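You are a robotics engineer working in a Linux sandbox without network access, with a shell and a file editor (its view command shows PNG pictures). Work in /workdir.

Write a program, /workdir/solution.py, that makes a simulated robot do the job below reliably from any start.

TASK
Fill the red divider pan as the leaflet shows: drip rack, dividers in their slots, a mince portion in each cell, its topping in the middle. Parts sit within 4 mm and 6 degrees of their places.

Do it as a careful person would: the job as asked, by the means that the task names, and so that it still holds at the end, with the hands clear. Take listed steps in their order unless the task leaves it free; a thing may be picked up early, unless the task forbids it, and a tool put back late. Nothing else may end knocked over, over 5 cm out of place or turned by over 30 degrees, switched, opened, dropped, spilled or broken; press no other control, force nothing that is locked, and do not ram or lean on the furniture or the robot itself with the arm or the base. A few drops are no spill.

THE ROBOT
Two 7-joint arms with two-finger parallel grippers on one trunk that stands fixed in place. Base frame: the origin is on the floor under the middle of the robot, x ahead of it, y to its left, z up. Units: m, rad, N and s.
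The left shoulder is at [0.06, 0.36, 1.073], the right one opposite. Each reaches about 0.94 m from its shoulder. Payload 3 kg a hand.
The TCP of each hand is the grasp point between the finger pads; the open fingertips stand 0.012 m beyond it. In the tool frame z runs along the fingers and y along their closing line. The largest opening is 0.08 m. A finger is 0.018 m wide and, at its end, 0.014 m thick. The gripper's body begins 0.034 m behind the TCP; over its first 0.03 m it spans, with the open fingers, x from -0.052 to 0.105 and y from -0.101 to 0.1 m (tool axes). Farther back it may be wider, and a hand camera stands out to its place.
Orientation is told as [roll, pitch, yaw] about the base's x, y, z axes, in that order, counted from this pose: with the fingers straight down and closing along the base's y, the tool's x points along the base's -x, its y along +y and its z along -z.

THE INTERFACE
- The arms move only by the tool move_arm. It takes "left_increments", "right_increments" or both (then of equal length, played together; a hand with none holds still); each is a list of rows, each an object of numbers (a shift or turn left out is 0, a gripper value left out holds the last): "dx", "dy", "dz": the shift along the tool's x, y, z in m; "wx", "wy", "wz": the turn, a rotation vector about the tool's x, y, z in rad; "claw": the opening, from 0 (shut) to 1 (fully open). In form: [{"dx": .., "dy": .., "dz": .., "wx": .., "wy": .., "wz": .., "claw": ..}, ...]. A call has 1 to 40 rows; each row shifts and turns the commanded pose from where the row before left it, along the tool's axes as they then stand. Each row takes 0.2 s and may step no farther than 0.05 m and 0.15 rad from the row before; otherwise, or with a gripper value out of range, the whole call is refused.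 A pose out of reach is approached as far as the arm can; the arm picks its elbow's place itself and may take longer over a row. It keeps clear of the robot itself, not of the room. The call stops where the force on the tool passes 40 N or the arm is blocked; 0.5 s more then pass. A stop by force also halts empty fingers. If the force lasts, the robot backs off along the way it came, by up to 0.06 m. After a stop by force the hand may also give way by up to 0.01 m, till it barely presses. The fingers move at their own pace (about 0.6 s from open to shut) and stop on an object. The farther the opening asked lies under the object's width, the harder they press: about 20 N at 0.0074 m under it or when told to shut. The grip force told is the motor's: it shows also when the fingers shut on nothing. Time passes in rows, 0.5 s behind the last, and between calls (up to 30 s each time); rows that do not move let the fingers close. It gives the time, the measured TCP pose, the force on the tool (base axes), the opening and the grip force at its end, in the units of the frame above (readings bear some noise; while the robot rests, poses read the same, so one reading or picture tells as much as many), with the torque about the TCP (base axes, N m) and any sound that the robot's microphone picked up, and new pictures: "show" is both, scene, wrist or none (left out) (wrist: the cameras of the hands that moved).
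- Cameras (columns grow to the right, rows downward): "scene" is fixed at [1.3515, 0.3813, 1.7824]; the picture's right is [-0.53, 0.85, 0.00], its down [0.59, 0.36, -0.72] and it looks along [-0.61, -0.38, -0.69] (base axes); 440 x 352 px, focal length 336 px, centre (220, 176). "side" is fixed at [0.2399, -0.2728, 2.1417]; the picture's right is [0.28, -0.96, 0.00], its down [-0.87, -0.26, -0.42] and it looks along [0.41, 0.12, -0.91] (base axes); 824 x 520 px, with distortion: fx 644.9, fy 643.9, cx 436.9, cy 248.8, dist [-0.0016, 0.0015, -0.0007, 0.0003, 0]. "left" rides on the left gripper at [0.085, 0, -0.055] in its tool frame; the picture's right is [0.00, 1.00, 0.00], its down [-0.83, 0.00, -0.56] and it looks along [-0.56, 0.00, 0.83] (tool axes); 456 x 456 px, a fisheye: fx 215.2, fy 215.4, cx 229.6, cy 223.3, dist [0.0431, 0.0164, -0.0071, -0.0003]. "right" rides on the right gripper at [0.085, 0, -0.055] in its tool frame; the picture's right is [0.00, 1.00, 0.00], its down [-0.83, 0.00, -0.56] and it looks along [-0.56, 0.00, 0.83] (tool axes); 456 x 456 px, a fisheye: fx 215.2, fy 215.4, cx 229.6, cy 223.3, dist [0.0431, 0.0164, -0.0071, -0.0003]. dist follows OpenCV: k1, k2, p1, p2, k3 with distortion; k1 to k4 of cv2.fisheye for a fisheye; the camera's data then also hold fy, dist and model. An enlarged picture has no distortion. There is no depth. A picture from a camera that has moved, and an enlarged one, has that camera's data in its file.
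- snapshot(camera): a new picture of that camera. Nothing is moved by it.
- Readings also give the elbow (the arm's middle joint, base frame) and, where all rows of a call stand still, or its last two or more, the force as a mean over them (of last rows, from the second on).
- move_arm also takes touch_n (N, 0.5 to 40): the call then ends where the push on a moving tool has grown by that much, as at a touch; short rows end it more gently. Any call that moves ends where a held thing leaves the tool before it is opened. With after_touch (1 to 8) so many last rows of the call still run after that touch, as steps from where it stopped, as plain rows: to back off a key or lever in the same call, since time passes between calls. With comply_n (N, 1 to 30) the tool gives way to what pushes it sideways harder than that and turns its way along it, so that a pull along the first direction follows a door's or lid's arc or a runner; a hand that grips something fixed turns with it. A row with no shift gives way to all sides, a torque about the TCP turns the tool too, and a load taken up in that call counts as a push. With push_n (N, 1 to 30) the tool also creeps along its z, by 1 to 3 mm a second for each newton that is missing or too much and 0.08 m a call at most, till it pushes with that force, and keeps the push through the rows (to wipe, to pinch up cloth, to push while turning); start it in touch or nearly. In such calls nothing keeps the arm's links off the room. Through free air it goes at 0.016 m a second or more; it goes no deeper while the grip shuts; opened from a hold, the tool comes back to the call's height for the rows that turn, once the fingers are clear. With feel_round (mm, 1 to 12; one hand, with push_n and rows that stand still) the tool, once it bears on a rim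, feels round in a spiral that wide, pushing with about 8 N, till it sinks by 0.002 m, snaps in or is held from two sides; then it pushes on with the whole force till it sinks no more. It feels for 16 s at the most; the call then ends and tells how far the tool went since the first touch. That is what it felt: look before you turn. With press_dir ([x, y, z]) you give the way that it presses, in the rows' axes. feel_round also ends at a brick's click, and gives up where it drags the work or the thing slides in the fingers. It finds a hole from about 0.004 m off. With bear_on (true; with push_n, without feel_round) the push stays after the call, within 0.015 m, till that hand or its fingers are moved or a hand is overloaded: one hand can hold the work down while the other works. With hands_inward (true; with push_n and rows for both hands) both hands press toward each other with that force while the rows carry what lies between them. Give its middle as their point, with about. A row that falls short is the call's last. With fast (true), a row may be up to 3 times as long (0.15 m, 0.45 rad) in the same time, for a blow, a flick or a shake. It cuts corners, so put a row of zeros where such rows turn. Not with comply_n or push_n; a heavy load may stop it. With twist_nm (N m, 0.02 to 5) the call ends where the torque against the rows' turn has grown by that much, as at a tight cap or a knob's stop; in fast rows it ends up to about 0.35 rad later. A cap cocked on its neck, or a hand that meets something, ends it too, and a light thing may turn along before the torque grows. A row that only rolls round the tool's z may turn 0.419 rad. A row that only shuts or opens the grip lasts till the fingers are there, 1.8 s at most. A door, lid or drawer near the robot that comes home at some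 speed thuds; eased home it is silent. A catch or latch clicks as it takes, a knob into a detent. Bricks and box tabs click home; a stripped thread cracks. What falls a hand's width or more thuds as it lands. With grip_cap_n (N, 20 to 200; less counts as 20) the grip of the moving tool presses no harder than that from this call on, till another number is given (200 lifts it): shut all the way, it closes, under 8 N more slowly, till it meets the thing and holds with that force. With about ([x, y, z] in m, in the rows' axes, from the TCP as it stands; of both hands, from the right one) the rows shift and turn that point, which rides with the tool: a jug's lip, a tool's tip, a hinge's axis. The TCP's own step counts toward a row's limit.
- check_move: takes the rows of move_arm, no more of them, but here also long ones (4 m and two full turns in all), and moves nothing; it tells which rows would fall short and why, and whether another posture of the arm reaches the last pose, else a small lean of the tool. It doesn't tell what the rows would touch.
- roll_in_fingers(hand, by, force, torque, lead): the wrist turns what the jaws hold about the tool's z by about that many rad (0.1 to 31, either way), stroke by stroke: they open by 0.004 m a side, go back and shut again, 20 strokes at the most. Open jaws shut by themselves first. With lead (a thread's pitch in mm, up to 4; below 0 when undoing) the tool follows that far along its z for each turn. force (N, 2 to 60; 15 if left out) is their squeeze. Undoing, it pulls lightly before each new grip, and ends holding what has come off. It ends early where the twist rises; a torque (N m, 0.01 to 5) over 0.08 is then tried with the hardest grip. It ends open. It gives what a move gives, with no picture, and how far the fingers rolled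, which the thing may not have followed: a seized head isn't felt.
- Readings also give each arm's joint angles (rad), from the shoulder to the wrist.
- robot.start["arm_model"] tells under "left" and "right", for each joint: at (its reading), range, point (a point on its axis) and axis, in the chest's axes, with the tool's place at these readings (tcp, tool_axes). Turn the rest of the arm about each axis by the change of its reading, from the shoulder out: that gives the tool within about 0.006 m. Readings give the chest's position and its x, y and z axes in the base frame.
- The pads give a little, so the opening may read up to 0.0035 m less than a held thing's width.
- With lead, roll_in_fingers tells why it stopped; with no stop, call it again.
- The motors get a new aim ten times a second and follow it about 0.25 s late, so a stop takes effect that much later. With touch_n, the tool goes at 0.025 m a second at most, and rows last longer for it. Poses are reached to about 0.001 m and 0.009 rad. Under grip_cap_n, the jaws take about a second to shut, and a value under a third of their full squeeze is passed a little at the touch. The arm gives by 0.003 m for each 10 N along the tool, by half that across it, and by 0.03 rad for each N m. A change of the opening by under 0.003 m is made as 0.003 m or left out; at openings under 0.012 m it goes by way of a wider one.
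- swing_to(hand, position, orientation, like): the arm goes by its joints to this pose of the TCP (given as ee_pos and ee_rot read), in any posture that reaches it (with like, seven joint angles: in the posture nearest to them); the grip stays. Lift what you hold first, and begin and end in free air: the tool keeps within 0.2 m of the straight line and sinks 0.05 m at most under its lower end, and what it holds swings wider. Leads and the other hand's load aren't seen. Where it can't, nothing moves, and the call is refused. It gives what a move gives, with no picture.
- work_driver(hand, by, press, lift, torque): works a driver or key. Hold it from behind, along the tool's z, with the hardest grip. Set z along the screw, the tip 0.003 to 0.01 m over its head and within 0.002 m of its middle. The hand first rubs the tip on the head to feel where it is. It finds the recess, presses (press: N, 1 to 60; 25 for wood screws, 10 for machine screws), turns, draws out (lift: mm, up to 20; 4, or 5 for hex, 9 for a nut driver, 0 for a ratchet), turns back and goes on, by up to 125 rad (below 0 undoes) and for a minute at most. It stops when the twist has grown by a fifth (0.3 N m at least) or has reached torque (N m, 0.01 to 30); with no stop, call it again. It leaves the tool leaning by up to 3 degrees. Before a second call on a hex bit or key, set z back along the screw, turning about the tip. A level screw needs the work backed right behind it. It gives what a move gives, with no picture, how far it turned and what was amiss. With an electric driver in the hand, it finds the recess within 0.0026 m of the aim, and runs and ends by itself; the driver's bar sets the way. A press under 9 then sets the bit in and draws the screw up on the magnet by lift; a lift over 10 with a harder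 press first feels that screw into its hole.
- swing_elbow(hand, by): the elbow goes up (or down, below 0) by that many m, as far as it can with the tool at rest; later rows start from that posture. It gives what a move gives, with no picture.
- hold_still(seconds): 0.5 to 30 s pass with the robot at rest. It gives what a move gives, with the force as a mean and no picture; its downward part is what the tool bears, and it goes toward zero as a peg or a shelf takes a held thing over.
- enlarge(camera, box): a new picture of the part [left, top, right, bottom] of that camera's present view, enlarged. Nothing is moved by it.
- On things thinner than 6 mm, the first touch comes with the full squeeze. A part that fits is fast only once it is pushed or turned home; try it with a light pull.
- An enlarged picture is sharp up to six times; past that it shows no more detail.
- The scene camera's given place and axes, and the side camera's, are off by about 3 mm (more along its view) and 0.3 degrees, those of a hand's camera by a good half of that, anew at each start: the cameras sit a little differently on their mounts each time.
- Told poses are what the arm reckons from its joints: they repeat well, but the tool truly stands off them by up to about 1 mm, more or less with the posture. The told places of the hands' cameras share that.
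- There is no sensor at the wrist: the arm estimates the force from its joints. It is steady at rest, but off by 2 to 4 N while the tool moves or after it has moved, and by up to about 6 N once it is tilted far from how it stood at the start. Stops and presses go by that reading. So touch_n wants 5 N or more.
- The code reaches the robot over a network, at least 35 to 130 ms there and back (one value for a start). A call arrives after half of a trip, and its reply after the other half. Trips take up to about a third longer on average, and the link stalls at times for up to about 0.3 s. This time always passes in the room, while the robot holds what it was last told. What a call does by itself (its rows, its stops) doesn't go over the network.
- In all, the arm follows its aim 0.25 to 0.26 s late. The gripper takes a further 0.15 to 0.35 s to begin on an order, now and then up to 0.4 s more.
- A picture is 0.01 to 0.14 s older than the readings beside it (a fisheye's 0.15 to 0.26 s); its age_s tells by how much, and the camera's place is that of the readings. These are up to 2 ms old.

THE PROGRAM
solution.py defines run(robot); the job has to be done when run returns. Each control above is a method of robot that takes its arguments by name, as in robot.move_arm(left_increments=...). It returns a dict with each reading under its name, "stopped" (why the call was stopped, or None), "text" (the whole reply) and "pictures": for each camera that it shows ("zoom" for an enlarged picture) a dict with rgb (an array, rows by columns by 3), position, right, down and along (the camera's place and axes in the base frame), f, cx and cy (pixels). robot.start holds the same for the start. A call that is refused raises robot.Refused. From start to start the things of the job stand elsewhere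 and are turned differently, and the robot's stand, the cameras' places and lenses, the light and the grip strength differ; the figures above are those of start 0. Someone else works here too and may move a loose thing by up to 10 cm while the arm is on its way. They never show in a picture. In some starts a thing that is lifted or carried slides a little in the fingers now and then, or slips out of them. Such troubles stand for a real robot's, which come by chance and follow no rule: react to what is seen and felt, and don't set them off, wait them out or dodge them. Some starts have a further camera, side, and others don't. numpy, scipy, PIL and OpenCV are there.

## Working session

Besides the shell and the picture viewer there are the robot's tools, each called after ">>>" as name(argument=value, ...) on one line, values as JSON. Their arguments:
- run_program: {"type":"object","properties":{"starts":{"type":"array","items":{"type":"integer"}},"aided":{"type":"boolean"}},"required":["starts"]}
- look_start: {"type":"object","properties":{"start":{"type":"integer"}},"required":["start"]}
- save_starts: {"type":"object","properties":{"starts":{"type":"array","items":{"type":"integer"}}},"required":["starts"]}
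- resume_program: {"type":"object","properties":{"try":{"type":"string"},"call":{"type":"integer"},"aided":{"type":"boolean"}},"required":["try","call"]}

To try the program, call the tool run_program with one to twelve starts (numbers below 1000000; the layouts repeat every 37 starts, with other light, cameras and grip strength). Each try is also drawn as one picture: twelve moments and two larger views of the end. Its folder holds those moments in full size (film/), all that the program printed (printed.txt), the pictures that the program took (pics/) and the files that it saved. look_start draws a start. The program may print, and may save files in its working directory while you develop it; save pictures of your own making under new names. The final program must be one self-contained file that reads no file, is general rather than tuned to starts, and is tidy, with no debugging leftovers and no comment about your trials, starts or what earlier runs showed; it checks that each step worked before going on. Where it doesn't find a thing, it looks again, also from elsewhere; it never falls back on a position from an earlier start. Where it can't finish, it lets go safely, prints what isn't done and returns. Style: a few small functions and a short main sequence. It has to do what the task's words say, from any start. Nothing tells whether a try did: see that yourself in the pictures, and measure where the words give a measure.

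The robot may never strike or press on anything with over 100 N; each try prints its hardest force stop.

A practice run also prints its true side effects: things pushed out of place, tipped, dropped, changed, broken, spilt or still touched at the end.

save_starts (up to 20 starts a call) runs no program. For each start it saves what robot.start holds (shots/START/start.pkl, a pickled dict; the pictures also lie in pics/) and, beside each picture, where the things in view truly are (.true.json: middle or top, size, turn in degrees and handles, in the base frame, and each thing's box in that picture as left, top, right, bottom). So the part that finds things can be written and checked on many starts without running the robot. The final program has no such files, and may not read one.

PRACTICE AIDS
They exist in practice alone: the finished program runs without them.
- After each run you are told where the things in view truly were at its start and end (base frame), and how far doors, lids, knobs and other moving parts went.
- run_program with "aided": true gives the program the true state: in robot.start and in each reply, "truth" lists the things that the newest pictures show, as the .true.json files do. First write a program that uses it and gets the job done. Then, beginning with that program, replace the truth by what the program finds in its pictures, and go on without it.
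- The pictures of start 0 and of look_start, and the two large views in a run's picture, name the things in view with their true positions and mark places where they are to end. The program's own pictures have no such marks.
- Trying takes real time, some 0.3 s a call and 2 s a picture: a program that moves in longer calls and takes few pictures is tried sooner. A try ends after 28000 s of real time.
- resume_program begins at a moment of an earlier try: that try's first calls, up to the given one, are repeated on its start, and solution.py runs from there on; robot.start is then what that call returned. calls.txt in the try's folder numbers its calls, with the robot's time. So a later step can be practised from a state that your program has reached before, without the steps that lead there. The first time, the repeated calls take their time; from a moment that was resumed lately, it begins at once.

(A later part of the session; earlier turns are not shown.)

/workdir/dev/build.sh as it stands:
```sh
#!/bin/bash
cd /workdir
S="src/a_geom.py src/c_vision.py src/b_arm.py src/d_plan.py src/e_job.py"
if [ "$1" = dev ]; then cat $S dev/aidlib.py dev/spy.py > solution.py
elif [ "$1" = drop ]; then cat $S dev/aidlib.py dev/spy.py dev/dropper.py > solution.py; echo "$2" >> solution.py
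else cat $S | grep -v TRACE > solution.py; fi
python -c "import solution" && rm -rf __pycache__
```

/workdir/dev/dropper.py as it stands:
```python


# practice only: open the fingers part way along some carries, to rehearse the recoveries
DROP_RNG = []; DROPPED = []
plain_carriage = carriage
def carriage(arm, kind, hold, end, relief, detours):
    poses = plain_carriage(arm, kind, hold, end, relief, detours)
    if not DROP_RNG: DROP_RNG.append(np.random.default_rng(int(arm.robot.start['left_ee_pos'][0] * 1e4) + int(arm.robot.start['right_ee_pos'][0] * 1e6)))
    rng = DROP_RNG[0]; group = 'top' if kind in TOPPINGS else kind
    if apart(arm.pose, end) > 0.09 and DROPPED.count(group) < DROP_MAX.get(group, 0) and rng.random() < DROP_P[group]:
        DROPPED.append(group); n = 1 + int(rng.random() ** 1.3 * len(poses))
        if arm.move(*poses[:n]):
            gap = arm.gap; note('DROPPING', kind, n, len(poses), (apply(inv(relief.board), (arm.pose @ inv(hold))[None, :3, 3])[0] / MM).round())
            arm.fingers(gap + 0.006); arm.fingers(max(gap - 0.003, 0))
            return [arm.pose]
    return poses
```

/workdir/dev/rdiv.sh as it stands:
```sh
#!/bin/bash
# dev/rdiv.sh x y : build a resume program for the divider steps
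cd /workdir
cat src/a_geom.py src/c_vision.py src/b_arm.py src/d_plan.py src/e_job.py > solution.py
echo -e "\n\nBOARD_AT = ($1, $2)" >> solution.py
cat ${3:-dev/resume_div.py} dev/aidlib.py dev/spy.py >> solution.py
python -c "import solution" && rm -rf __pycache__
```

```bash
cd /workdir; dev/rdiv.sh .715 .21 dev/resume_entry.py; sed -n 38,50p runs/041_start92/calls.txt | cut -c1-200; head -30 runs/041_start92/notes.txt | cut -c1-200
```

```text
38 111.9 s move_arm
39 114.0 s move_arm
40 115.2 s move_arm
41 116.3 s move_arm
42 117.3 s move_arm
43 124.4 s move_arm
44 126.0 s move_arm
45 130.6 s move_arm
46 132.2 s move_arm
47 133.6 s move_arm
48 135.0 s move_arm
49 136.2 s move_arm
50 137.1 s move_arm
29 SURVEY 5 missing []
29    orange pepper err[2.2, 0.9, -2.0] tilt 41/32 yaw 0.0
57 pre 6 rack 0.88 err[-0.8, 1.0, 0.0] tilt 1/0 yaw 0.7
62 pinch left 7.7 42.3 lean [0.0, 1.0, -1.0]
68 held 7 0.75 [0.1, -0.9, 0.8] [-0.0, -1.0, -0.0] err[-0.8, 0.6, 0.8] tilt 1/1 yaw 0.6
68 pan True 0.69 [-0.84, 0.58] err[0.2, 1.1, 0.0] tilt 0/0 yaw 0.2
88 PUT 8 rack 0 0.84 [1.1, 1.0, -0.7] [-0.0, 0.0, 0.0] true [0.0, 1.0, 0.0] 0 0
95 pre 9 divider 0.64 err[-0.7, 0.4, 0.7] tilt 0/0 yaw 0.6
98 pinch left 1.5 42.1 lean [0.0, -0.0, -89.0]
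107 held 10 None [-0.0, 0.0, -0.0] [0.0, -0.0, -0.0] err[0.5, 0.6, 0.0] tilt 0/0 yaw 0.2
107 pan True 0.69 [-0.07, 0.1] err[-0.4, 1.4, 0.0] tilt 0/0 yaw 0.5
126 PUT 11 divider 54 0.93 [1.1, 0.0, -0.7] [0.0, -0.0, -0.0] true [1.9, -0.5, 0.0] 0 -1
132 pre 12 divider 0.6 err[-1.0, 1.3, 0.4] tilt 0/0 yaw 0.4
136 pinch left 1.5 41.5 lean [-0.0, -0.0, -90.0]
144 held 13 None [0.0, 0.0, 0.0] [-0.0, -0.0, 0.0] err[-0.5, 0.8, 0.1] tilt 0/1 yaw 0.6
144 pan True 0.69 [-0.22, 0.01] err[0.4, 1.4, 0.0] tilt 0/0 yaw -0.5
164 PUT 14 divider 0 0.93 [1.1, 0.0, -0.6] [0.0, -1.0, 0.0] true [1.0, 0.0, 0.0] 0 1
170 pre 15 divider 0.69 err[-0.7, 1.5, 0.3] tilt 0/0 yaw 0.3
174 pinch left 1.5 41.8 lean [0.0, -0.0, -90.0]
181 held 16 None [-0.0, -0.0, 0.0] [-0.0, 0.0, -0.0] err[-0.4, 0.8, 0.1] tilt 0/0 yaw 0.4
181 pan True 0.73 [-0.62, 0.68] err[-0.3, 1.8, 0.0] tilt 0/0 yaw 0.4
201 PUT 17 divider -54 0.93 [0.9, 0.2, -1.2] [-0.0, -0.0, 0.0] true [1.0, 0.5, 0.0] 0 0
210 pre 18 mince 0.78 err[1.0, 0.8, -1.0] tilt 0/0 yaw -0.3
216 pinch left 45.7 4.6 lean [-1.0, -10.0, -3.0]
223 held 19 0.67 [-0.1, 0.1, -0.5] [0.0, 0.0, -0.0] err[0.7, 1.2, -1.8] tilt 1/0 yaw 0.1
223 pan True 0.63 [0.08, 0.92] err[0.2, 2.4, 0.0] tilt 0/0 yaw 0.5
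238 PUT 20 mince 82 0.87 [1.4, 0.2, 0.1] [0.0, 0.0, -0.0] true [0.0, 0.5, 0.0] 0 -1
251 pre 21 mince 0.76 err[2.2, 0.8, -0.3] tilt 0/0 yaw -0.2
256 pinch left 45.7 5.4 lean [1.0, -30.0, -179.0]
263 held 22 0.61 [-0.5, -0.0, -1.8] [0.0, 1.0, 0.0] err[2.0, 1.2, -1.4] tilt 1/0 yaw 0.1
```

>>> resume_program(try="041_start92", call=44, aided=true)

```text
start 92: the program ran to its end; ended at 1244 s after 773 calls; force stops 0; side effects: none; picture: runs/042_start92/film.png
truly, at the start (base frame, m): red divider pan middle [0.74, 0.235, 0.953], turned -90.0 degrees; drip rack middle [0.751, 0.514, 0.964], turned -92.0 degrees; pan divider middle [0.673, 0.565, 0.946], turned -90.0 degrees; pan divider middle [0.673, 0.43, 0.946], turned -90.0 degrees; pan divider middle [0.63, 0.5, 0.946], turned -90.0 degrees; mince portion middle [0.765, 0.048, 0.943], turned -88.0 degrees; onion slice middle [0.655, -0.073, 0.927], turned -21.0 degrees; mince portion middle [0.765, -0.028, 0.943], turned -93.0 degrees; green pepper ring middle [0.663, -0.008, 0.927], turned -168.0 degrees; mince portion middle [0.765, -0.104, 0.943], turned -89.0 degrees; boiled egg slice middle [0.679, -0.225, 0.922], turned -42.0 degrees; mince portion middle [0.765, -0.18, 0.943], turned -91.0 degrees; orange pepper ring middle [0.599, 0.286, 0.925], turned -92.0 degrees; trivet middle [0.675, -0.38, 0.919], turned -85.0 degrees; long yellow board middle [0.715, 0.21, 0.922], turned -90.0 degrees
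truly, at the end (base frame, m): red divider pan middle [0.738, 0.288, 0.953], turned -90.0 degrees; drip rack middle [0.738, 0.286, 0.968], turned -89.0 degrees; pan divider middle [0.673, 0.565, 0.946], turned -90.0 degrees; pan divider middle [0.737, 0.343, 0.959], turned 0.0 degrees; pan divider middle [0.63, 0.5, 0.946], turned -90.0 degrees; mince portion middle [0.765, 0.048, 0.943], turned -88.0 degrees; onion slice middle [0.655, -0.073, 0.927], turned -21.0 degrees; mince portion middle [0.765, -0.028, 0.943], turned -93.0 degrees; green pepper ring middle [0.663, -0.008, 0.927], turned -168.0 degrees; mince portion middle [0.765, -0.104, 0.943], turned -89.0 degrees; boiled egg slice middle [0.679, -0.227, 0.922], turned -43.0 degrees; mince portion middle [0.765, -0.18, 0.943], turned -91.0 degrees; orange pepper ring middle [0.598, 0.286, 0.924], turned -91.0 degrees; trivet middle [0.675, -0.38, 0.919], turned -85.0 degrees; dial middle [0.64, -0.73, 0.958], turned to 0.0 degrees (shut 0.0, open 355.0)
truly, parts that move: dial turns from 0 (shut) to 355 (open) degrees: 0 at the start, 0 to 0 on the way, 0 at the end
```

```bash
cd /workdir; grep CASE runs/042_start92/notes.txt | cut -d' ' -f3- | sort -k1,1 -s
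```

```text
edge 3.5 0 0 side -1.0 ok True stops 1 left -0.2 pan [3.0, 1.0] tilt 1 0
edge -3.5 0 0 side -1.0 ok False stops 1 left 60.2 pan [0.0, 1.0] tilt 0 20
edge 3 1.8 0 side -1.0 ok True stops 0 left 0.1 pan [2.0, 2.0] tilt 0 0
edge -3 1.8 0 side -1.0 ok True stops 2 left 6.8 pan [-3.0, 2.0] tilt 0 0
edge 0 2.2 0 side -1.0 ok True stops 0 left 0.4 pan [-1.0, 3.0] tilt 0 0
edge 3.5 0 -4 side -1.0 ok True stops 0 left -0.4 pan [1.0, 0.0] tilt 0 0
edge -3.5 0 -4 side -1.0 ok False stops 3 left 52.7 pan [-2.0, 1.0] tilt 1 13
edge 3 1.8 -4 side -1.0 ok True stops 0 left 0.2 pan [3.0, 0.0] tilt 1 1
edge -3 1.8 -4 side -1.0 ok False stops 4 left 54.5 pan [0.0, 0.0] tilt 1 13
edge 0 2.2 -4 side -1.0 ok False stops 3 left 53.2 pan [0.0, 0.0] tilt 0 14
high 3.5 0 0 side -1.0 ok False stops 2 left 43.3 pan [1.0, 0.0] tilt 0 2
high -3.5 0 0 side -1.0 ok True stops 0 left 0.7 pan [-4.0, 0.0] tilt 0 0
high 3 1.8 0 side -1.0 ok True stops 0 left 0.7 pan [2.0, 1.0] tilt 0 0
high -3 1.8 0 side -1.0 ok True stops 0 left 0.0 pan [-3.0, 1.0] tilt 0 0
high 0 2.2 0 side -1.0 ok True stops 0 left 0.8 pan [1.0, 2.0] tilt 1 1
high 3.5 0 -4 side -1.0 ok True stops 1 left -0.1 pan [2.0, 0.0] tilt 1 0
high -3.5 0 -4 side -1.0 ok True stops 1 left -1.6 pan [-2.0, 0.0] tilt 1 0
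high 3 1.8 -4 side -1.0 ok False stops 2 left 40.6 pan [1.0, 0.0] tilt 1 2
high -3 1.8 -4 side 1.0 ok True stops 0 left 0.6 pan [-1.0, 1.0] tilt 1 0
high 0 2.2 -4 side 1.0 ok True stops 0 left 1.0 pan [0.0, 3.0] tilt 0 0
old 3.5 0 0 side -1.0 ok True stops 0 left 0.1 pan [3.0, 0.0] tilt 0 0
old -3.5 0 0 side -1.0 ok False stops 2 left 43.6 pan [-4.0, 1.0] tilt 0 6
old 3 1.8 0 side -1.0 ok True stops 0 left 0.0 pan [1.0, 3.0] tilt 0 0
old -3 1.8 0 side -1.0 ok True stops 0 left 0.2 pan [-3.0, 2.0] tilt 0 0
old 0 2.2 0 side -1.0 ok True stops 1 left 0.4 pan [-2.0, 2.0] tilt 0 0
old 3.5 0 -4 side -1.0 ok True stops 0 left -0.1 pan [2.0, -1.0] tilt 0 0
old -3.5 0 -4 side -1.0 ok True stops 0 left 0.2 pan [-3.0, 1.0] tilt 0 0
old 3 1.8 -4 side -1.0 ok True stops 1 left 0.1 pan [0.0, 3.0] tilt 0 1
old -3 1.8 -4 side -1.0 ok True stops 1 left -0.8 pan [-4.0, 3.0] tilt 0 0
old 0 2.2 -4 side 1.0 ok True stops 0 left -3.1 pan [0.0, 3.0] tilt 0 0
straight 3.5 0 0 side 0.0 ok True stops 1 left 0.0 pan [2.0, 0.0] tilt 1 1
straight -3.5 0 0 side 0.0 ok True stops 0 left 0.4 pan [-1.0, 0.0] tilt 0 0
straight 3 1.8 0 side 0.0 ok True stops 1 left -0.1 pan [2.0, 0.0] tilt 0 0
straight -3 1.8 0 side 0.0 ok True stops 0 left -0.3 pan [0.0, 0.0] tilt 0 0
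straight 0 2.2 0 side 0.0 ok True stops 0 left 0.5 pan [0.0, 1.0] tilt 0 0
straight 3.5 0 -4 side 0.0 ok False stops 2 left 42.7 pan [2.0, 0.0] tilt 0 0
straight -3.5 0 -4 side 0.0 ok True stops 1 left -2.2 pan [-1.0, 0.0] tilt 0 0
straight 3 1.8 -4 side 0.0 ok True stops 1 left 0.5 pan [1.0, 1.0] tilt 0 0
straight -3 1.8 -4 side 0.0 ok False stops 2 left 42.3 pan [0.0, 0.0] tilt 0 1
straight 0 2.2 -4 side 0.0 ok True stops 1 left 0.6 pan [0.0, 3.0] tilt 0 0
```

```bash
cd /workdir; dev/build.sh dev
```

```text
(no output)
```

>>> run_program(starts=[95,96,97,98,99,100,101,102,103,104,105,106], aided=true)

```text
start 95: the program ran to its end; ended at 1265 s after 533 calls; force stops 0; side effects: none; picture: runs/043_start95/film.png
truly, at the start (base frame, m): red divider pan middle [0.768, 0.041, 0.953], turned 4.0 degrees; drip rack middle [0.815, 0.36, 0.964], turned -90.0 degrees; pan divider middle [0.723, 0.415, 0.946], turned -90.0 degrees; pan divider middle [0.723, 0.28, 0.946], turned -90.0 degrees; pan divider middle [0.68, 0.35, 0.946], turned -90.0 degrees; mince portion middle [0.737, 0.172, 0.943], turned 97.0 degrees; onion slice middle [0.644, -0.072, 0.923], turned -96.0 degrees; mince portion middle [0.815, -0.178, 0.943], turned -93.0 degrees; green pepper ring middle [0.662, -0.255, 0.927], turned 114.0 degrees; mince portion middle [0.815, -0.254, 0.943], turned -89.0 degrees; boiled egg slice middle [0.67, -0.372, 0.923], turned -128.0 degrees; mince portion middle [0.832, -0.32, 0.943], turned -89.0 degrees; orange pepper ring middle [0.707, -0.152, 0.927], turned -105.0 degrees; trivet middle [0.725, -0.53, 0.919], turned -85.0 degrees
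truly, at the end (base frame, m): red divider pan middle [0.771, 0.034, 0.953], turned 4.0 degrees; drip rack middle [0.772, 0.034, 0.968], turned -176.0 degrees; pan divider middle [0.717, 0.029, 0.959], turned -86.0 degrees; pan divider middle [0.771, 0.033, 0.959], turned -86.0 degrees; pan divider middle [0.825, 0.038, 0.959], turned -86.0 degrees; mince portion middle [0.851, 0.04, 0.956], turned 5.0 degrees; onion slice middle [0.853, 0.039, 0.982], turned 83.0 degrees; mince portion middle [0.799, 0.038, 0.956], turned 5.0 degrees; green pepper ring middle [0.799, 0.038, 0.982], turned -113.0 degrees; mince portion middle [0.745, 0.031, 0.956], turned 4.0 degrees; boiled egg slice middle [0.745, 0.032, 0.982], turned -41.0 degrees; mince portion middle [0.689, 0.029, 0.956], turned 4.0 degrees; orange pepper ring middle [0.69, 0.029, 0.982], turned -162.0 degrees
truly, parts that move: right base cupboard door turns from 0 (shut) to 108 (open) degrees: 0 at the start, 0 to 0 on the way, 0 at the end; top drawer slides from 0 (shut) to 475 (open) mm: 0 at the start, 0 to 0 on the way, 0 at the end

start 96: the program ran to its end; ended at 595 s after 289 calls; force stops 0; side effects: none; picture: runs/043_start96/film.png
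truly, at the start (base frame, m): red divider pan middle [0.733, 0.252, 0.953], turned -89.0 degrees; drip rack middle [0.755, 0.528, 0.964], turned -89.0 degrees; pan divider middle [0.662, 0.582, 0.946], turned -89.0 degrees; pan divider middle [0.664, 0.447, 0.946], turned -89.0 degrees; pan divider middle [0.62, 0.516, 0.946], turned -89.0 degrees; mince portion middle [0.76, 0.066, 0.943], turned -87.0 degrees; onion slice middle [0.589, -0.107, 0.923], turned -58.0 degrees; mince portion middle [0.761, -0.01, 0.943], turned -92.0 degrees; green pepper ring middle [0.595, -0.006, 0.925], turned -118.0 degrees; mince portion middle [0.762, -0.086, 0.943], turned -88.0 degrees; boiled egg slice middle [0.653, -0.197, 0.926], turned 111.0 degrees; mince portion middle [0.763, -0.162, 0.943], turned -90.0 degrees; orange pepper ring middle [0.608, 0.26, 0.927], turned -174.0 degrees; long yellow board middle [0.708, 0.227, 0.922], turned -89.0 degrees
truly, at the end (base frame, m): red divider pan middle [0.731, 0.248, 0.953], turned -90.0 degrees; drip rack middle [0.732, 0.248, 0.968], turned -90.0 degrees; pan divider middle [0.732, 0.193, 0.959], turned 0.0 degrees; pan divider middle [0.731, 0.302, 0.959], turned 0.0 degrees; pan divider middle [0.732, 0.248, 0.959], turned 0.0 degrees; mince portion middle [0.731, 0.166, 0.956], turned -90.0 degrees; onion slice middle [0.731, 0.331, 0.982], turned 4.0 degrees; mince portion middle [0.73, 0.328, 0.956], turned -90.0 degrees; green pepper ring middle [0.732, 0.275, 0.982], turned 177.0 degrees; mince portion middle [0.731, 0.274, 0.956], turned 90.0 degrees; boiled egg slice middle [0.733, 0.22, 0.982], turned -142.0 degrees; mince portion middle [0.731, 0.219, 0.956], turned -90.0 degrees; orange pepper ring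 middle [0.731, 0.164, 0.982], turned 112.0 degrees; trivet middle [0.675, -0.38, 0.919], turned -85.0 degrees; dial middle [0.64, -0.73, 0.958], turned to 0.0 degrees (shut 0.0, open 355.0)
truly, parts that move: dial turns from 0 (shut) to 355 (open) degrees: 0 at the start, 0 to 0 on the way, 0 at the end; top drawer slides from 0 (shut) to 475 (open) mm: 0 at the start, 0 to 0 on the way, 0 at the end

start 97: the program ran to its end; ended at 590 s after 261 calls; force stops 0; side effects: none; picture: runs/043_start97/film.png
truly, at the start (base frame, m): red divider pan middle [0.74, 0.135, 0.953], turned -90.0 degrees; drip rack middle [0.786, 0.43, 0.964], turned 106.0 degrees; pan divider middle [0.673, 0.465, 0.946], turned -90.0 degrees; pan divider middle [0.673, 0.33, 0.946], turned -90.0 degrees; pan divider middle [0.63, 0.4, 0.946], turned -90.0 degrees; mince portion middle [0.645, -0.185, 0.943], turned 54.0 degrees; onion slice middle [0.618, 0.049, 0.927], turned -56.0 degrees; mince portion middle [0.765, -0.128, 0.943], turned -93.0 degrees; green pepper ring middle [0.64, 0.16, 0.927], turned -145.0 degrees; mince portion middle [0.765, -0.204, 0.943], turned -89.0 degrees; boiled egg slice middle [0.629, -0.269, 0.927], turned 102.0 degrees; mince portion middle [0.765, -0.28, 0.943], turned -91.0 degrees; orange pepper ring middle [0.626, -0.065, 0.927], turned -153.0 degrees; trivet middle [0.675, -0.48, 0.919], turned -85.0 degrees
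truly, at the end (base frame, m): red divider pan middle [0.74, 0.134, 0.953], turned -90.0 degrees; drip rack middle [0.741, 0.135, 0.968], turned 90.0 degrees; pan divider middle [0.741, 0.079, 0.959], turned 0.0 degrees; pan divider middle [0.741, 0.188, 0.959], turned 0.0 degrees; pan divider middle [0.741, 0.134, 0.959], turned 0.0 degrees; mince portion middle [0.74, 0.215, 0.956], turned 89.0 degrees; onion slice middle [0.74, 0.216, 0.982], turned -131.0 degrees; mince portion middle [0.738, 0.161, 0.956], turned -90.0 degrees; green pepper ring middle [0.74, 0.162, 0.982], turned -55.0 degrees; mince portion middle [0.739, 0.107, 0.956], turned -90.0 degrees; boiled egg slice middle [0.738, 0.106, 0.982], turned -137.0 degrees; mince portion middle [0.74, 0.054, 0.956], turned -90.0 degrees; orange pepper ring middle [0.74, 0.051, 0.982], turned -167.0 degrees; trivet middle [0.675, -0.48, 0.919], turned -85.0 degrees

start 98: the program ran to its end; ended at 3372 s after 1425 calls; force stops 0; side effects: none; picture: runs/043_start98/film.png
truly, at the start (base frame, m): red divider pan middle [0.79, 0.185, 0.953], turned -90.0 degrees; drip rack middle [0.815, 0.46, 0.964], turned -90.0 degrees; pan divider middle [0.723, 0.515, 0.946], turned -90.0 degrees; pan divider middle [0.723, 0.38, 0.946], turned -90.0 degrees; pan divider middle [0.68, 0.45, 0.946], turned -90.0 degrees; mince portion middle [0.815, -0.002, 0.943], turned -88.0 degrees; onion slice middle [0.825, -0.15, 0.927], turned 175.0 degrees; mince portion middle [0.815, -0.078, 0.943], turned -93.0 degrees; green pepper ring middle [0.671, -0.077, 0.927], turned 42.0 degrees; mince portion middle [0.688, -0.229, 0.943], turned 92.0 degrees; boiled egg slice middle [0.645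, -0.158, 0.923], turned -99.0 degrees; mince portion middle [0.815, -0.23, 0.943], turned -91.0 degrees; orange pepper ring middle [0.664, 0.091, 0.927], turned 126.0 degrees; trivet middle [0.725, -0.43, 0.919], turned -85.0 degrees; long yellow board middle [0.765, 0.16, 0.922], turned -90.0 degrees
truly, at the end (base frame, m): red divider pan middle [0.801, 0.161, 0.953], turned -91.0 degrees; drip rack middle [0.8, 0.163, 0.968], turned -91.0 degrees; pan divider middle [0.8, 0.188, 0.947], turned -1.0 degrees; pan divider middle [0.8, 0.134, 0.947], turned -1.0 degrees; pan divider middle [0.801, 0.247, 0.936], turned -1.0 degrees; mince portion middle [0.802, 0.082, 0.998], turned -91.0 degrees; onion slice middle [0.825, -0.15, 0.927], turned 175.0 degrees; mince portion middle [0.799, 0.09, 0.956], turned -91.0 degrees; green pepper ring middle [0.671, -0.077, 0.927], turned 42.0 degrees; mince portion middle [0.8, 0.248, 0.958], turned 89.0 degrees; boiled egg slice middle [0.642, -0.158, 0.923], turned -98.0 degrees; mince portion middle [0.798, 0.197, 0.967], turned 89.0 degrees; orange pepper ring middle [0.634, 0.077, 0.915], turned 126.0 degrees
truly, parts that move: top drawer slides from 0 (shut) to 475 (open) mm: 0 at the start, 0 to 0 on the way, 0 at the end; oven door turns from 0 (shut) to 88 (open) degrees: 0 at the start, 0 to 0 on the way, 0 at the end
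Not done: the mince at +28 mm along the pan isn't at its place
Not done: the mince at -82 mm along the pan isn't at its place
Not done: the onion at +82 mm along the pan isn't at its place
Not done: the green pepper at +28 mm along the pan isn't at its place
Not done: the egg at -28 mm along the pan isn't at its place
Not done: the orange pepper at -82 mm along the pan isn't at its place

start 99: the program ran to its end; ended at 621 s after 307 calls; force stops 0; side effects: none; picture: runs/043_start99/film.png
truly, at the start (base frame, m): red divider pan middle [0.59, 0.085, 0.953], turned -90.0 degrees; drip rack middle [0.615, 0.36, 0.964], turned -90.0 degrees; pan divider middle [0.523, 0.415, 0.946], turned -90.0 degrees; pan divider middle [0.523, 0.28, 0.946], turned -90.0 degrees; pan divider middle [0.48, 0.35, 0.946], turned -90.0 degrees; mince portion middle [0.696, -0.054, 0.937], turned -176.0 degrees; onion slice middle [0.505, -0.254, 0.927], turned -90.0 degrees; mince portion middle [0.577, -0.107, 0.943], turned -130.0 degrees; green pepper ring middle [0.48, 0.059, 0.927], turned 34.0 degrees; mince portion middle [0.615, -0.254, 0.943], turned -89.0 degrees; boiled egg slice middle [0.47, -0.375, 0.922], turned 51.0 degrees; mince portion middle [0.615, -0.33, 0.943], turned -91.0 degrees; orange pepper ring middle [0.45, -0.191, 0.925], turned -122.0 degrees; trivet middle [0.525, -0.53, 0.919], turned -85.0 degrees; meatloaf leaflet middle [0.741, -0.584, 1.043], turned -93.0 degrees; long yellow board middle [0.565, 0.06, 0.922], turned -90.0 degrees
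truly, at the end (base frame, m): red divider pan middle [0.594, 0.084, 0.953], turned -90.0 degrees; drip rack middle [0.594, 0.085, 0.968], turned -90.0 degrees; pan divider middle [0.593, 0.03, 0.959], turned 0.0 degrees; pan divider middle [0.593, 0.139, 0.959], turned 0.0 degrees; pan divider middle [0.593, 0.084, 0.959], turned 0.0 degrees; mince portion middle [0.593, 0.002, 0.956], turned 90.0 degrees; onion slice middle [0.593, 0.167, 0.982], turned -60.0 degrees; mince portion middle [0.593, 0.166, 0.956], turned -90.0 degrees; green pepper ring middle [0.594, 0.112, 0.982], turned -54.0 degrees; mince portion middle [0.594, 0.111, 0.956], turned -90.0 degrees; boiled egg slice middle [0.593, 0.057, 0.982], turned -139.0 degrees; mince portion middle [0.592, 0.057, 0.956], turned -90.0 degrees; orange pepper ring middle [0.594, 0.002, 0.982], turned -34.0 degrees; trivet middle [0.525, -0.53, 0.919], turned -85.0 degrees; meatloaf leaflet middle [0.741, -0.584, 1.043], turned -93.0 degrees
truly, parts that move: top drawer slides from 0 (shut) to 475 (open) mm: 0 at the start, 0 to 0 on the way, 0 at the end

start 100: the program ran to its end; ended at 597 s after 278 calls; force stops 0; side effects: none; picture: runs/043_start100/film.png
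truly, at the start (base frame, m): red divider pan middle [0.776, 0.139, 0.953], turned -90.0 degrees; drip rack middle [0.802, 0.414, 0.964], turned -90.0 degrees; pan divider middle [0.71, 0.469, 0.946], turned -90.0 degrees; pan divider middle [0.71, 0.334, 0.946], turned -90.0 degrees; pan divider middle [0.667, 0.404, 0.946], turned -90.0 degrees; mince portion middle [0.801, -0.048, 0.943], turned -88.0 degrees; onion slice middle [0.666, -0.21, 0.927], turned 114.0 degrees; mince portion middle [0.801, -0.124, 0.943], turned -93.0 degrees; green pepper ring middle [0.671, 0.031, 0.927], turned -161.0 degrees; mince portion middle [0.801, -0.2, 0.943], turned -89.0 degrees; boiled egg slice middle [0.657, -0.098, 0.927], turned -145.0 degrees; mince portion middle [0.743, -0.316, 0.941], turned 49.0 degrees; orange pepper ring middle [0.644, 0.14, 0.927], turned -48.0 degrees; long yellow board middle [0.751, 0.114, 0.922], turned -90.0 degrees
truly, at the end (base frame, m): red divider pan middle [0.773, 0.139, 0.953], turned -90.0 degrees; drip rack middle [0.772, 0.139, 0.968], turned 90.0 degrees; pan divider middle [0.774, 0.085, 0.959], turned 0.0 degrees; pan divider middle [0.774, 0.193, 0.959], turned 0.0 degrees; pan divider middle [0.774, 0.139, 0.959], turned 0.0 degrees; mince portion middle [0.772, 0.058, 0.956], turned -90.0 degrees; onion slice middle [0.774, 0.221, 0.982], turned -126.0 degrees; mince portion middle [0.773, 0.22, 0.956], turned -90.0 degrees; green pepper ring middle [0.774, 0.167, 0.982], turned -118.0 degrees; mince portion middle [0.772, 0.166, 0.956], turned -90.0 degrees; boiled egg slice middle [0.773, 0.112, 0.982], turned -145.0 degrees; mince portion middle [0.772, 0.111, 0.956], turned 89.0 degrees; orange pepper ring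 middle [0.772, 0.057, 0.982], turned -125.0 degrees
truly, parts that move: top drawer slides from 0 (shut) to 475 (open) mm: 0 at the start, 0 to 0 on the way, 0 at the end

start 101: the program ran to its end; ended at 681 s after 301 calls; force stops 0; side effects: none; picture: runs/043_start101/film.png
truly, at the start (base frame, m): red divider pan middle [0.74, 0.235, 0.953], turned -90.0 degrees; drip rack middle [0.765, 0.51, 0.964], turned -90.0 degrees; pan divider middle [0.673, 0.565, 0.946], turned -90.0 degrees; pan divider middle [0.673, 0.43, 0.946], turned -90.0 degrees; pan divider middle [0.63, 0.5, 0.946], turned -90.0 degrees; mince portion middle [0.736, 0.022, 0.943], turned 173.0 degrees; onion slice middle [0.606, -0.113, 0.927], turned 142.0 degrees; mince portion middle [0.827, -0.078, 0.943], turned -111.0 degrees; green pepper ring middle [0.838, -0.154, 0.922], turned -24.0 degrees; mince portion middle [0.709, -0.104, 0.943], turned 98.0 degrees; boiled egg slice middle [0.624, -0.202, 0.927], turned 116.0 degrees; mince portion middle [0.711, -0.224, 0.94], turned 35.0 degrees; orange pepper ring middle [0.839, 0.048, 0.922], turned -149.0 degrees; trivet middle [0.675, -0.38, 0.919], turned -85.0 degrees; long yellow board middle [0.715, 0.21, 0.922], turned -90.0 degrees
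truly, at the end (base frame, m): red divider pan middle [0.738, 0.234, 0.953], turned -90.0 degrees; drip rack middle [0.738, 0.234, 0.968], turned -89.0 degrees; pan divider middle [0.739, 0.179, 0.959], turned 1.0 degrees; pan divider middle [0.739, 0.288, 0.959], turned 0.0 degrees; pan divider middle [0.739, 0.233, 0.959], turned 0.0 degrees; mince portion middle [0.738, 0.314, 0.956], turned -89.0 degrees; onion slice middle [0.737, 0.316, 0.982], turned 143.0 degrees; mince portion middle [0.738, 0.206, 0.956], turned -90.0 degrees; green pepper ring middle [0.737, 0.26, 0.982], turned 25.0 degrees; mince portion middle [0.736, 0.259, 0.956], turned -90.0 degrees; boiled egg slice middle [0.738, 0.206, 0.982], turned 86.0 degrees; mince portion middle [0.737, 0.152, 0.956], turned 90.0 degrees; orange pepper ring middle [0.738, 0.151, 0.982], turned 137.0 degrees; trivet middle [0.675, -0.38, 0.919], turned -85.0 degrees; dial middle [0.64, -0.73, 0.958], turned to 0.0 degrees (shut 0.0, open 355.0)
truly, parts that move: dial turns from 0 (shut) to 355 (open) degrees: 0 at the start, 0 to 0 on the way, 0 at the end; top drawer slides from 0 (shut) to 475 (open) mm: 0 at the start, 0 to 0 on the way, 0 at the end

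start 102: the program ran to its end; ended at 541 s after 263 calls; force stops 0; side effects: none; picture: runs/043_start102/film.png
truly, at the start (base frame, m): red divider pan middle [0.64, 0.035, 0.953], turned -90.0 degrees; drip rack middle [0.654, 0.422, 0.959], turned 89.0 degrees; pan divider middle [0.573, 0.365, 0.946], turned -90.0 degrees; pan divider middle [0.573, 0.23, 0.946], turned -90.0 degrees; pan divider middle [0.53, 0.3, 0.946], turned -90.0 degrees; mince portion middle [0.53, 0.056, 0.943], turned -169.0 degrees; onion slice middle [0.515, -0.109, 0.927], turned 76.0 degrees; mince portion middle [0.691, -0.236, 0.943], turned 82.0 degrees; green pepper ring middle [0.696, -0.164, 0.927], turned 160.0 degrees; mince portion middle [0.547, -0.374, 0.943], turned -70.0 degrees; boiled egg slice middle [0.492, -0.279, 0.923], turned -98.0 degrees; mince portion middle [0.576, -0.173, 0.943], turned -88.0 degrees; orange pepper ring middle [0.599, -0.252, 0.927], turned 0.0 degrees; bamboo lid middle [0.868, 0.352, 1.014], turned -85.0 degrees; long yellow board middle [0.615, 0.01, 0.922], turned -90.0 degrees; white pot middle [0.864, 0.353, 0.955], turned -90.0 degrees
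truly, at the end (base frame, m): red divider pan middle [0.642, 0.036, 0.953], turned -91.0 degrees; drip rack middle [0.643, 0.035, 0.968], turned 89.0 degrees; pan divider middle [0.642, -0.019, 0.959], turned -1.0 degrees; pan divider middle [0.642, 0.09, 0.959], turned -1.0 degrees; pan divider middle [0.641, 0.035, 0.959], turned -1.0 degrees; mince portion middle [0.642, 0.116, 0.956], turned -92.0 degrees; onion slice middle [0.643, 0.118, 0.982], turned 88.0 degrees; mince portion middle [0.642, 0.007, 0.956], turned 88.0 degrees; green pepper ring middle [0.642, 0.062, 0.982], turned 115.0 degrees; mince portion middle [0.642, -0.047, 0.956], turned -90.0 degrees; boiled egg slice middle [0.642, 0.009, 0.982], turned -37.0 degrees; mince portion middle [0.642, 0.062, 0.956], turned -91.0 degrees; orange pepper ring middle [0.642, -0.047, 0.982], turned 29.0 degrees; trivet middle [0.575, -0.58, 0.919], turned -85.0 degrees
truly, parts that move: top drawer slides from 0 (shut) to 475 (open) mm: 0 at the start, 0 to 0 on the way, 0 at the end; right base cupboard door turns from 0 (shut) to 108 (open) degrees: 0 at the start, 0 to 0 on the way, 0 at the end

start 103: the program ran to its end; ended at 662 s after 280 calls; force stops 0; side effects: none; picture: runs/043_start103/film.png
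truly, at the start (base frame, m): red divider pan middle [0.74, 0.035, 0.953], turned -90.0 degrees; drip rack middle [0.765, 0.31, 0.964], turned -90.0 degrees; pan divider middle [0.673, 0.365, 0.946], turned -90.0 degrees; pan divider middle [0.673, 0.23, 0.946], turned -90.0 degrees; pan divider middle [0.63, 0.3, 0.946], turned -90.0 degrees; mince portion middle [0.765, -0.152, 0.943], turned -88.0 degrees; onion slice middle [0.593, -0.233, 0.923], turned 179.0 degrees; mince portion middle [0.765, -0.228, 0.943], turned -93.0 degrees; green pepper ring middle [0.596, -0.295, 0.924], turned -126.0 degrees; mince portion middle [0.629, -0.048, 0.943], turned -12.0 degrees; boiled egg slice middle [0.593, -0.367, 0.923], turned -72.0 degrees; mince portion middle [0.784, -0.318, 0.943], turned 101.0 degrees; orange pepper ring middle [0.659, -0.311, 0.927], turned 18.0 degrees; long yellow board middle [0.715, 0.01, 0.922], turned -90.0 degrees
truly, at the end (base frame, m): red divider pan middle [0.735, 0.033, 0.953], turned -90.0 degrees; drip rack middle [0.735, 0.032, 0.968], turned 90.0 degrees; pan divider middle [0.736, -0.022, 0.959], turned 0.0 degrees; pan divider middle [0.737, 0.087, 0.959], turned 0.0 degrees; pan divider middle [0.736, 0.032, 0.959], turned -1.0 degrees; mince portion middle [0.735, -0.048, 0.956], turned -90.0 degrees; onion slice middle [0.736, 0.114, 0.982], turned 43.0 degrees; mince portion middle [0.736, 0.114, 0.956], turned 90.0 degrees; green pepper ring middle [0.736, 0.058, 0.982], turned 140.0 degrees; mince portion middle [0.735, 0.005, 0.956], turned -91.0 degrees; boiled egg slice middle [0.737, 0.005, 0.982], turned -175.0 degrees; mince portion middle [0.735, 0.059, 0.956], turned 90.0 degrees; orange pepper ring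 middle [0.736, -0.05, 0.982], turned 63.0 degrees; trivet middle [0.675, -0.58, 0.919], turned -85.0 degrees
truly, parts that move: top drawer slides from 0 (shut) to 475 (open) mm: 0 at the start, 0 to 0 on the way, 0 at the end

start 104: the program ran to its end; ended at 1136 s after 433 calls; force stops 0; side effects: none; picture: runs/043_start104/film.png
truly, at the start (base frame, m): red divider pan middle [0.747, 0.044, 0.953], turned -90.0 degrees; drip rack middle [0.771, 0.319, 0.964], turned -90.0 degrees; pan divider middle [0.679, 0.373, 0.946], turned -90.0 degrees; pan divider middle [0.679, 0.238, 0.946], turned -90.0 degrees; pan divider middle [0.636, 0.308, 0.946], turned -90.0 degrees; mince portion middle [0.772, -0.143, 0.943], turned -88.0 degrees; onion slice middle [0.704, -0.287, 0.927], turned 44.0 degrees; mince portion middle [0.772, -0.219, 0.943], turned -93.0 degrees; green pepper ring middle [0.618, 0.061, 0.927], turned -21.0 degrees; mince portion middle [0.651, -0.379, 0.943], turned 13.0 degrees; boiled egg slice middle [0.596, -0.21, 0.922], turned -59.0 degrees; mince portion middle [0.817, -0.32, 0.943], turned -137.0 degrees; orange pepper ring middle [0.642, -0.132, 0.927], turned 161.0 degrees; long yellow board middle [0.722, 0.019, 0.922], turned -90.0 degrees
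truly, at the end (base frame, m): red divider pan middle [0.744, 0.046, 0.953], turned -90.0 degrees; drip rack middle [0.743, 0.045, 0.968], turned 90.0 degrees; pan divider middle [0.745, -0.009, 0.959], turned 0.0 degrees; pan divider middle [0.745, 0.1, 0.959], turned 0.0 degrees; pan divider middle [0.745, 0.045, 0.959], turned 0.0 degrees; mince portion middle [0.742, -0.036, 0.956], turned -90.0 degrees; onion slice middle [0.745, 0.128, 0.982], turned 73.0 degrees; mince portion middle [0.744, 0.073, 0.956], turned -90.0 degrees; green pepper ring middle [0.742, 0.073, 0.982], turned -97.0 degrees; mince portion middle [0.742, 0.018, 0.956], turned 90.0 degrees; boiled egg slice middle [0.744, 0.019, 0.982], turned -157.0 degrees; mince portion middle [0.743, 0.126, 0.956], turned -90.0 degrees; orange pepper ring middle [0.743, -0.037, 0.982], turned 176.0 degrees; trivet middle [0.675, -0.58, 0.919], turned -85.0 degrees
truly, parts that move: top drawer slides from 0 (shut) to 475 (open) mm: 0 at the start, 0 to 0 on the way, 0 at the end

start 105: the program ran to its end; ended at 601 s after 307 calls; force stops 0; side effects: none; picture: runs/043_start105/film.png
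truly, at the start (base frame, m): red divider pan middle [0.68, 0.138, 0.953], turned -30.0 degrees; drip rack middle [0.715, 0.41, 0.964], turned -90.0 degrees; pan divider middle [0.623, 0.465, 0.946], turned -90.0 degrees; pan divider middle [0.623, 0.33, 0.946], turned -90.0 degrees; pan divider middle [0.58, 0.4, 0.946], turned -90.0 degrees; mince portion middle [0.583, -0.042, 0.943], turned 158.0 degrees; onion slice middle [0.541, -0.154, 0.922], turned -33.0 degrees; mince portion middle [0.785, -0.082, 0.941], turned -134.0 degrees; green pepper ring middle [0.629, -0.205, 0.927], turned -115.0 degrees; mince portion middle [0.715, -0.204, 0.943], turned -89.0 degrees; boiled egg slice middle [0.67, -0.021, 0.927], turned 89.0 degrees; mince portion middle [0.67, -0.325, 0.94], turned -16.0 degrees; orange pepper ring middle [0.605, -0.128, 0.927], turned -90.0 degrees; long yellow board middle [0.665, 0.11, 0.922], turned -90.0 degrees; trivet middle [0.625, -0.48, 0.919], turned -85.0 degrees; bamboo lid middle [0.918, 0.452, 1.014], turned -85.0 degrees
truly, at the end (base frame, m): red divider pan middle [0.673, 0.132, 0.953], turned -30.0 degrees; drip rack middle [0.674, 0.131, 0.968], turned 150.0 degrees; pan divider middle [0.721, 0.106, 0.959], turned -119.0 degrees; pan divider middle [0.627, 0.16, 0.959], turned -120.0 degrees; pan divider middle [0.674, 0.133, 0.959], turned -120.0 degrees; mince portion middle [0.601, 0.172, 0.956], turned 150.0 degrees; onion slice middle [0.6, 0.173, 0.982], turned -32.0 degrees; mince portion middle [0.697, 0.118, 0.956], turned -29.0 degrees; green pepper ring middle [0.65, 0.147, 0.982], turned -100.0 degrees; mince portion middle [0.648, 0.146, 0.956], turned -29.0 degrees; boiled egg slice middle [0.698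, 0.119, 0.982], turned 134.0 degrees; mince portion middle [0.745, 0.092, 0.956], turned 150.0 degrees; orange pepper ring middle [0.745, 0.092, 0.982], turned -57.0 degrees; trivet middle [0.625, -0.48, 0.919], turned -85.0 degrees
truly, parts that move: top drawer slides from 0 (shut) to 475 (open) mm: 0 at the start, 0 to 0 on the way, 0 at the end

start 106: the program ran to its end; ended at 855 s after 367 calls; force stops 0; side effects: none; picture: runs/043_start106/film.png
truly, at the start (base frame, m): red divider pan middle [0.736, 0.053, 0.953], turned -100.0 degrees; drip rack middle [0.71, 0.386, 0.964], turned -89.0 degrees; pan divider middle [0.617, 0.44, 0.946], turned -89.0 degrees; pan divider middle [0.619, 0.305, 0.946], turned -89.0 degrees; pan divider middle [0.575, 0.374, 0.946], turned -89.0 degrees; mince portion middle [0.563, 0.08, 0.943], turned -154.0 degrees; onion slice middle [0.571, -0.25, 0.927], turned 99.0 degrees; mince portion middle [0.793, -0.162, 0.94], turned 86.0 degrees; green pepper ring middle [0.595, -0.032, 0.927], turned -29.0 degrees; mince portion middle [0.719, -0.228, 0.943], turned -88.0 degrees; boiled egg slice middle [0.607, -0.316, 0.927], turned 96.0 degrees; mince portion middle [0.72, -0.304, 0.943], turned -90.0 degrees; orange pepper ring middle [0.543, -0.155, 0.922], turned -84.0 degrees; trivet middle [0.625, -0.53, 0.919], turned -85.0 degrees; long yellow board middle [0.664, 0.085, 0.922], turned -89.0 degrees; wooden spatula middle [0.94, -0.26, 0.916], turned -6.0 degrees
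truly, at the end (base frame, m): red divider pan middle [0.731, 0.053, 0.953], turned -101.0 degrees; drip rack middle [0.732, 0.053, 0.968], turned -101.0 degrees; pan divider middle [0.732, 0.053, 0.959], turned -11.0 degrees; pan divider middle [0.742, 0.107, 0.959], turned -11.0 degrees; pan divider middle [0.722, -0.001, 0.959], turned 169.0 degrees; mince portion middle [0.745, 0.133, 0.956], turned -101.0 degrees; onion slice middle [0.748, 0.134, 0.982], turned 60.0 degrees; mince portion middle [0.737, 0.08, 0.956], turned 80.0 degrees; green pepper ring middle [0.738, 0.08, 0.982], turned -101.0 degrees; mince portion middle [0.727, 0.027, 0.956], turned 80.0 degrees; boiled egg slice middle [0.727, 0.026, 0.982], turned -127.0 degrees; mince portion middle [0.719, -0.03, 0.956], turned -102.0 degrees; orange pepper ring middle [0.716, -0.028, 0.982], turned 1.0 degrees; trivet middle [0.625, -0.53, 0.919], turned -85.0 degrees
```

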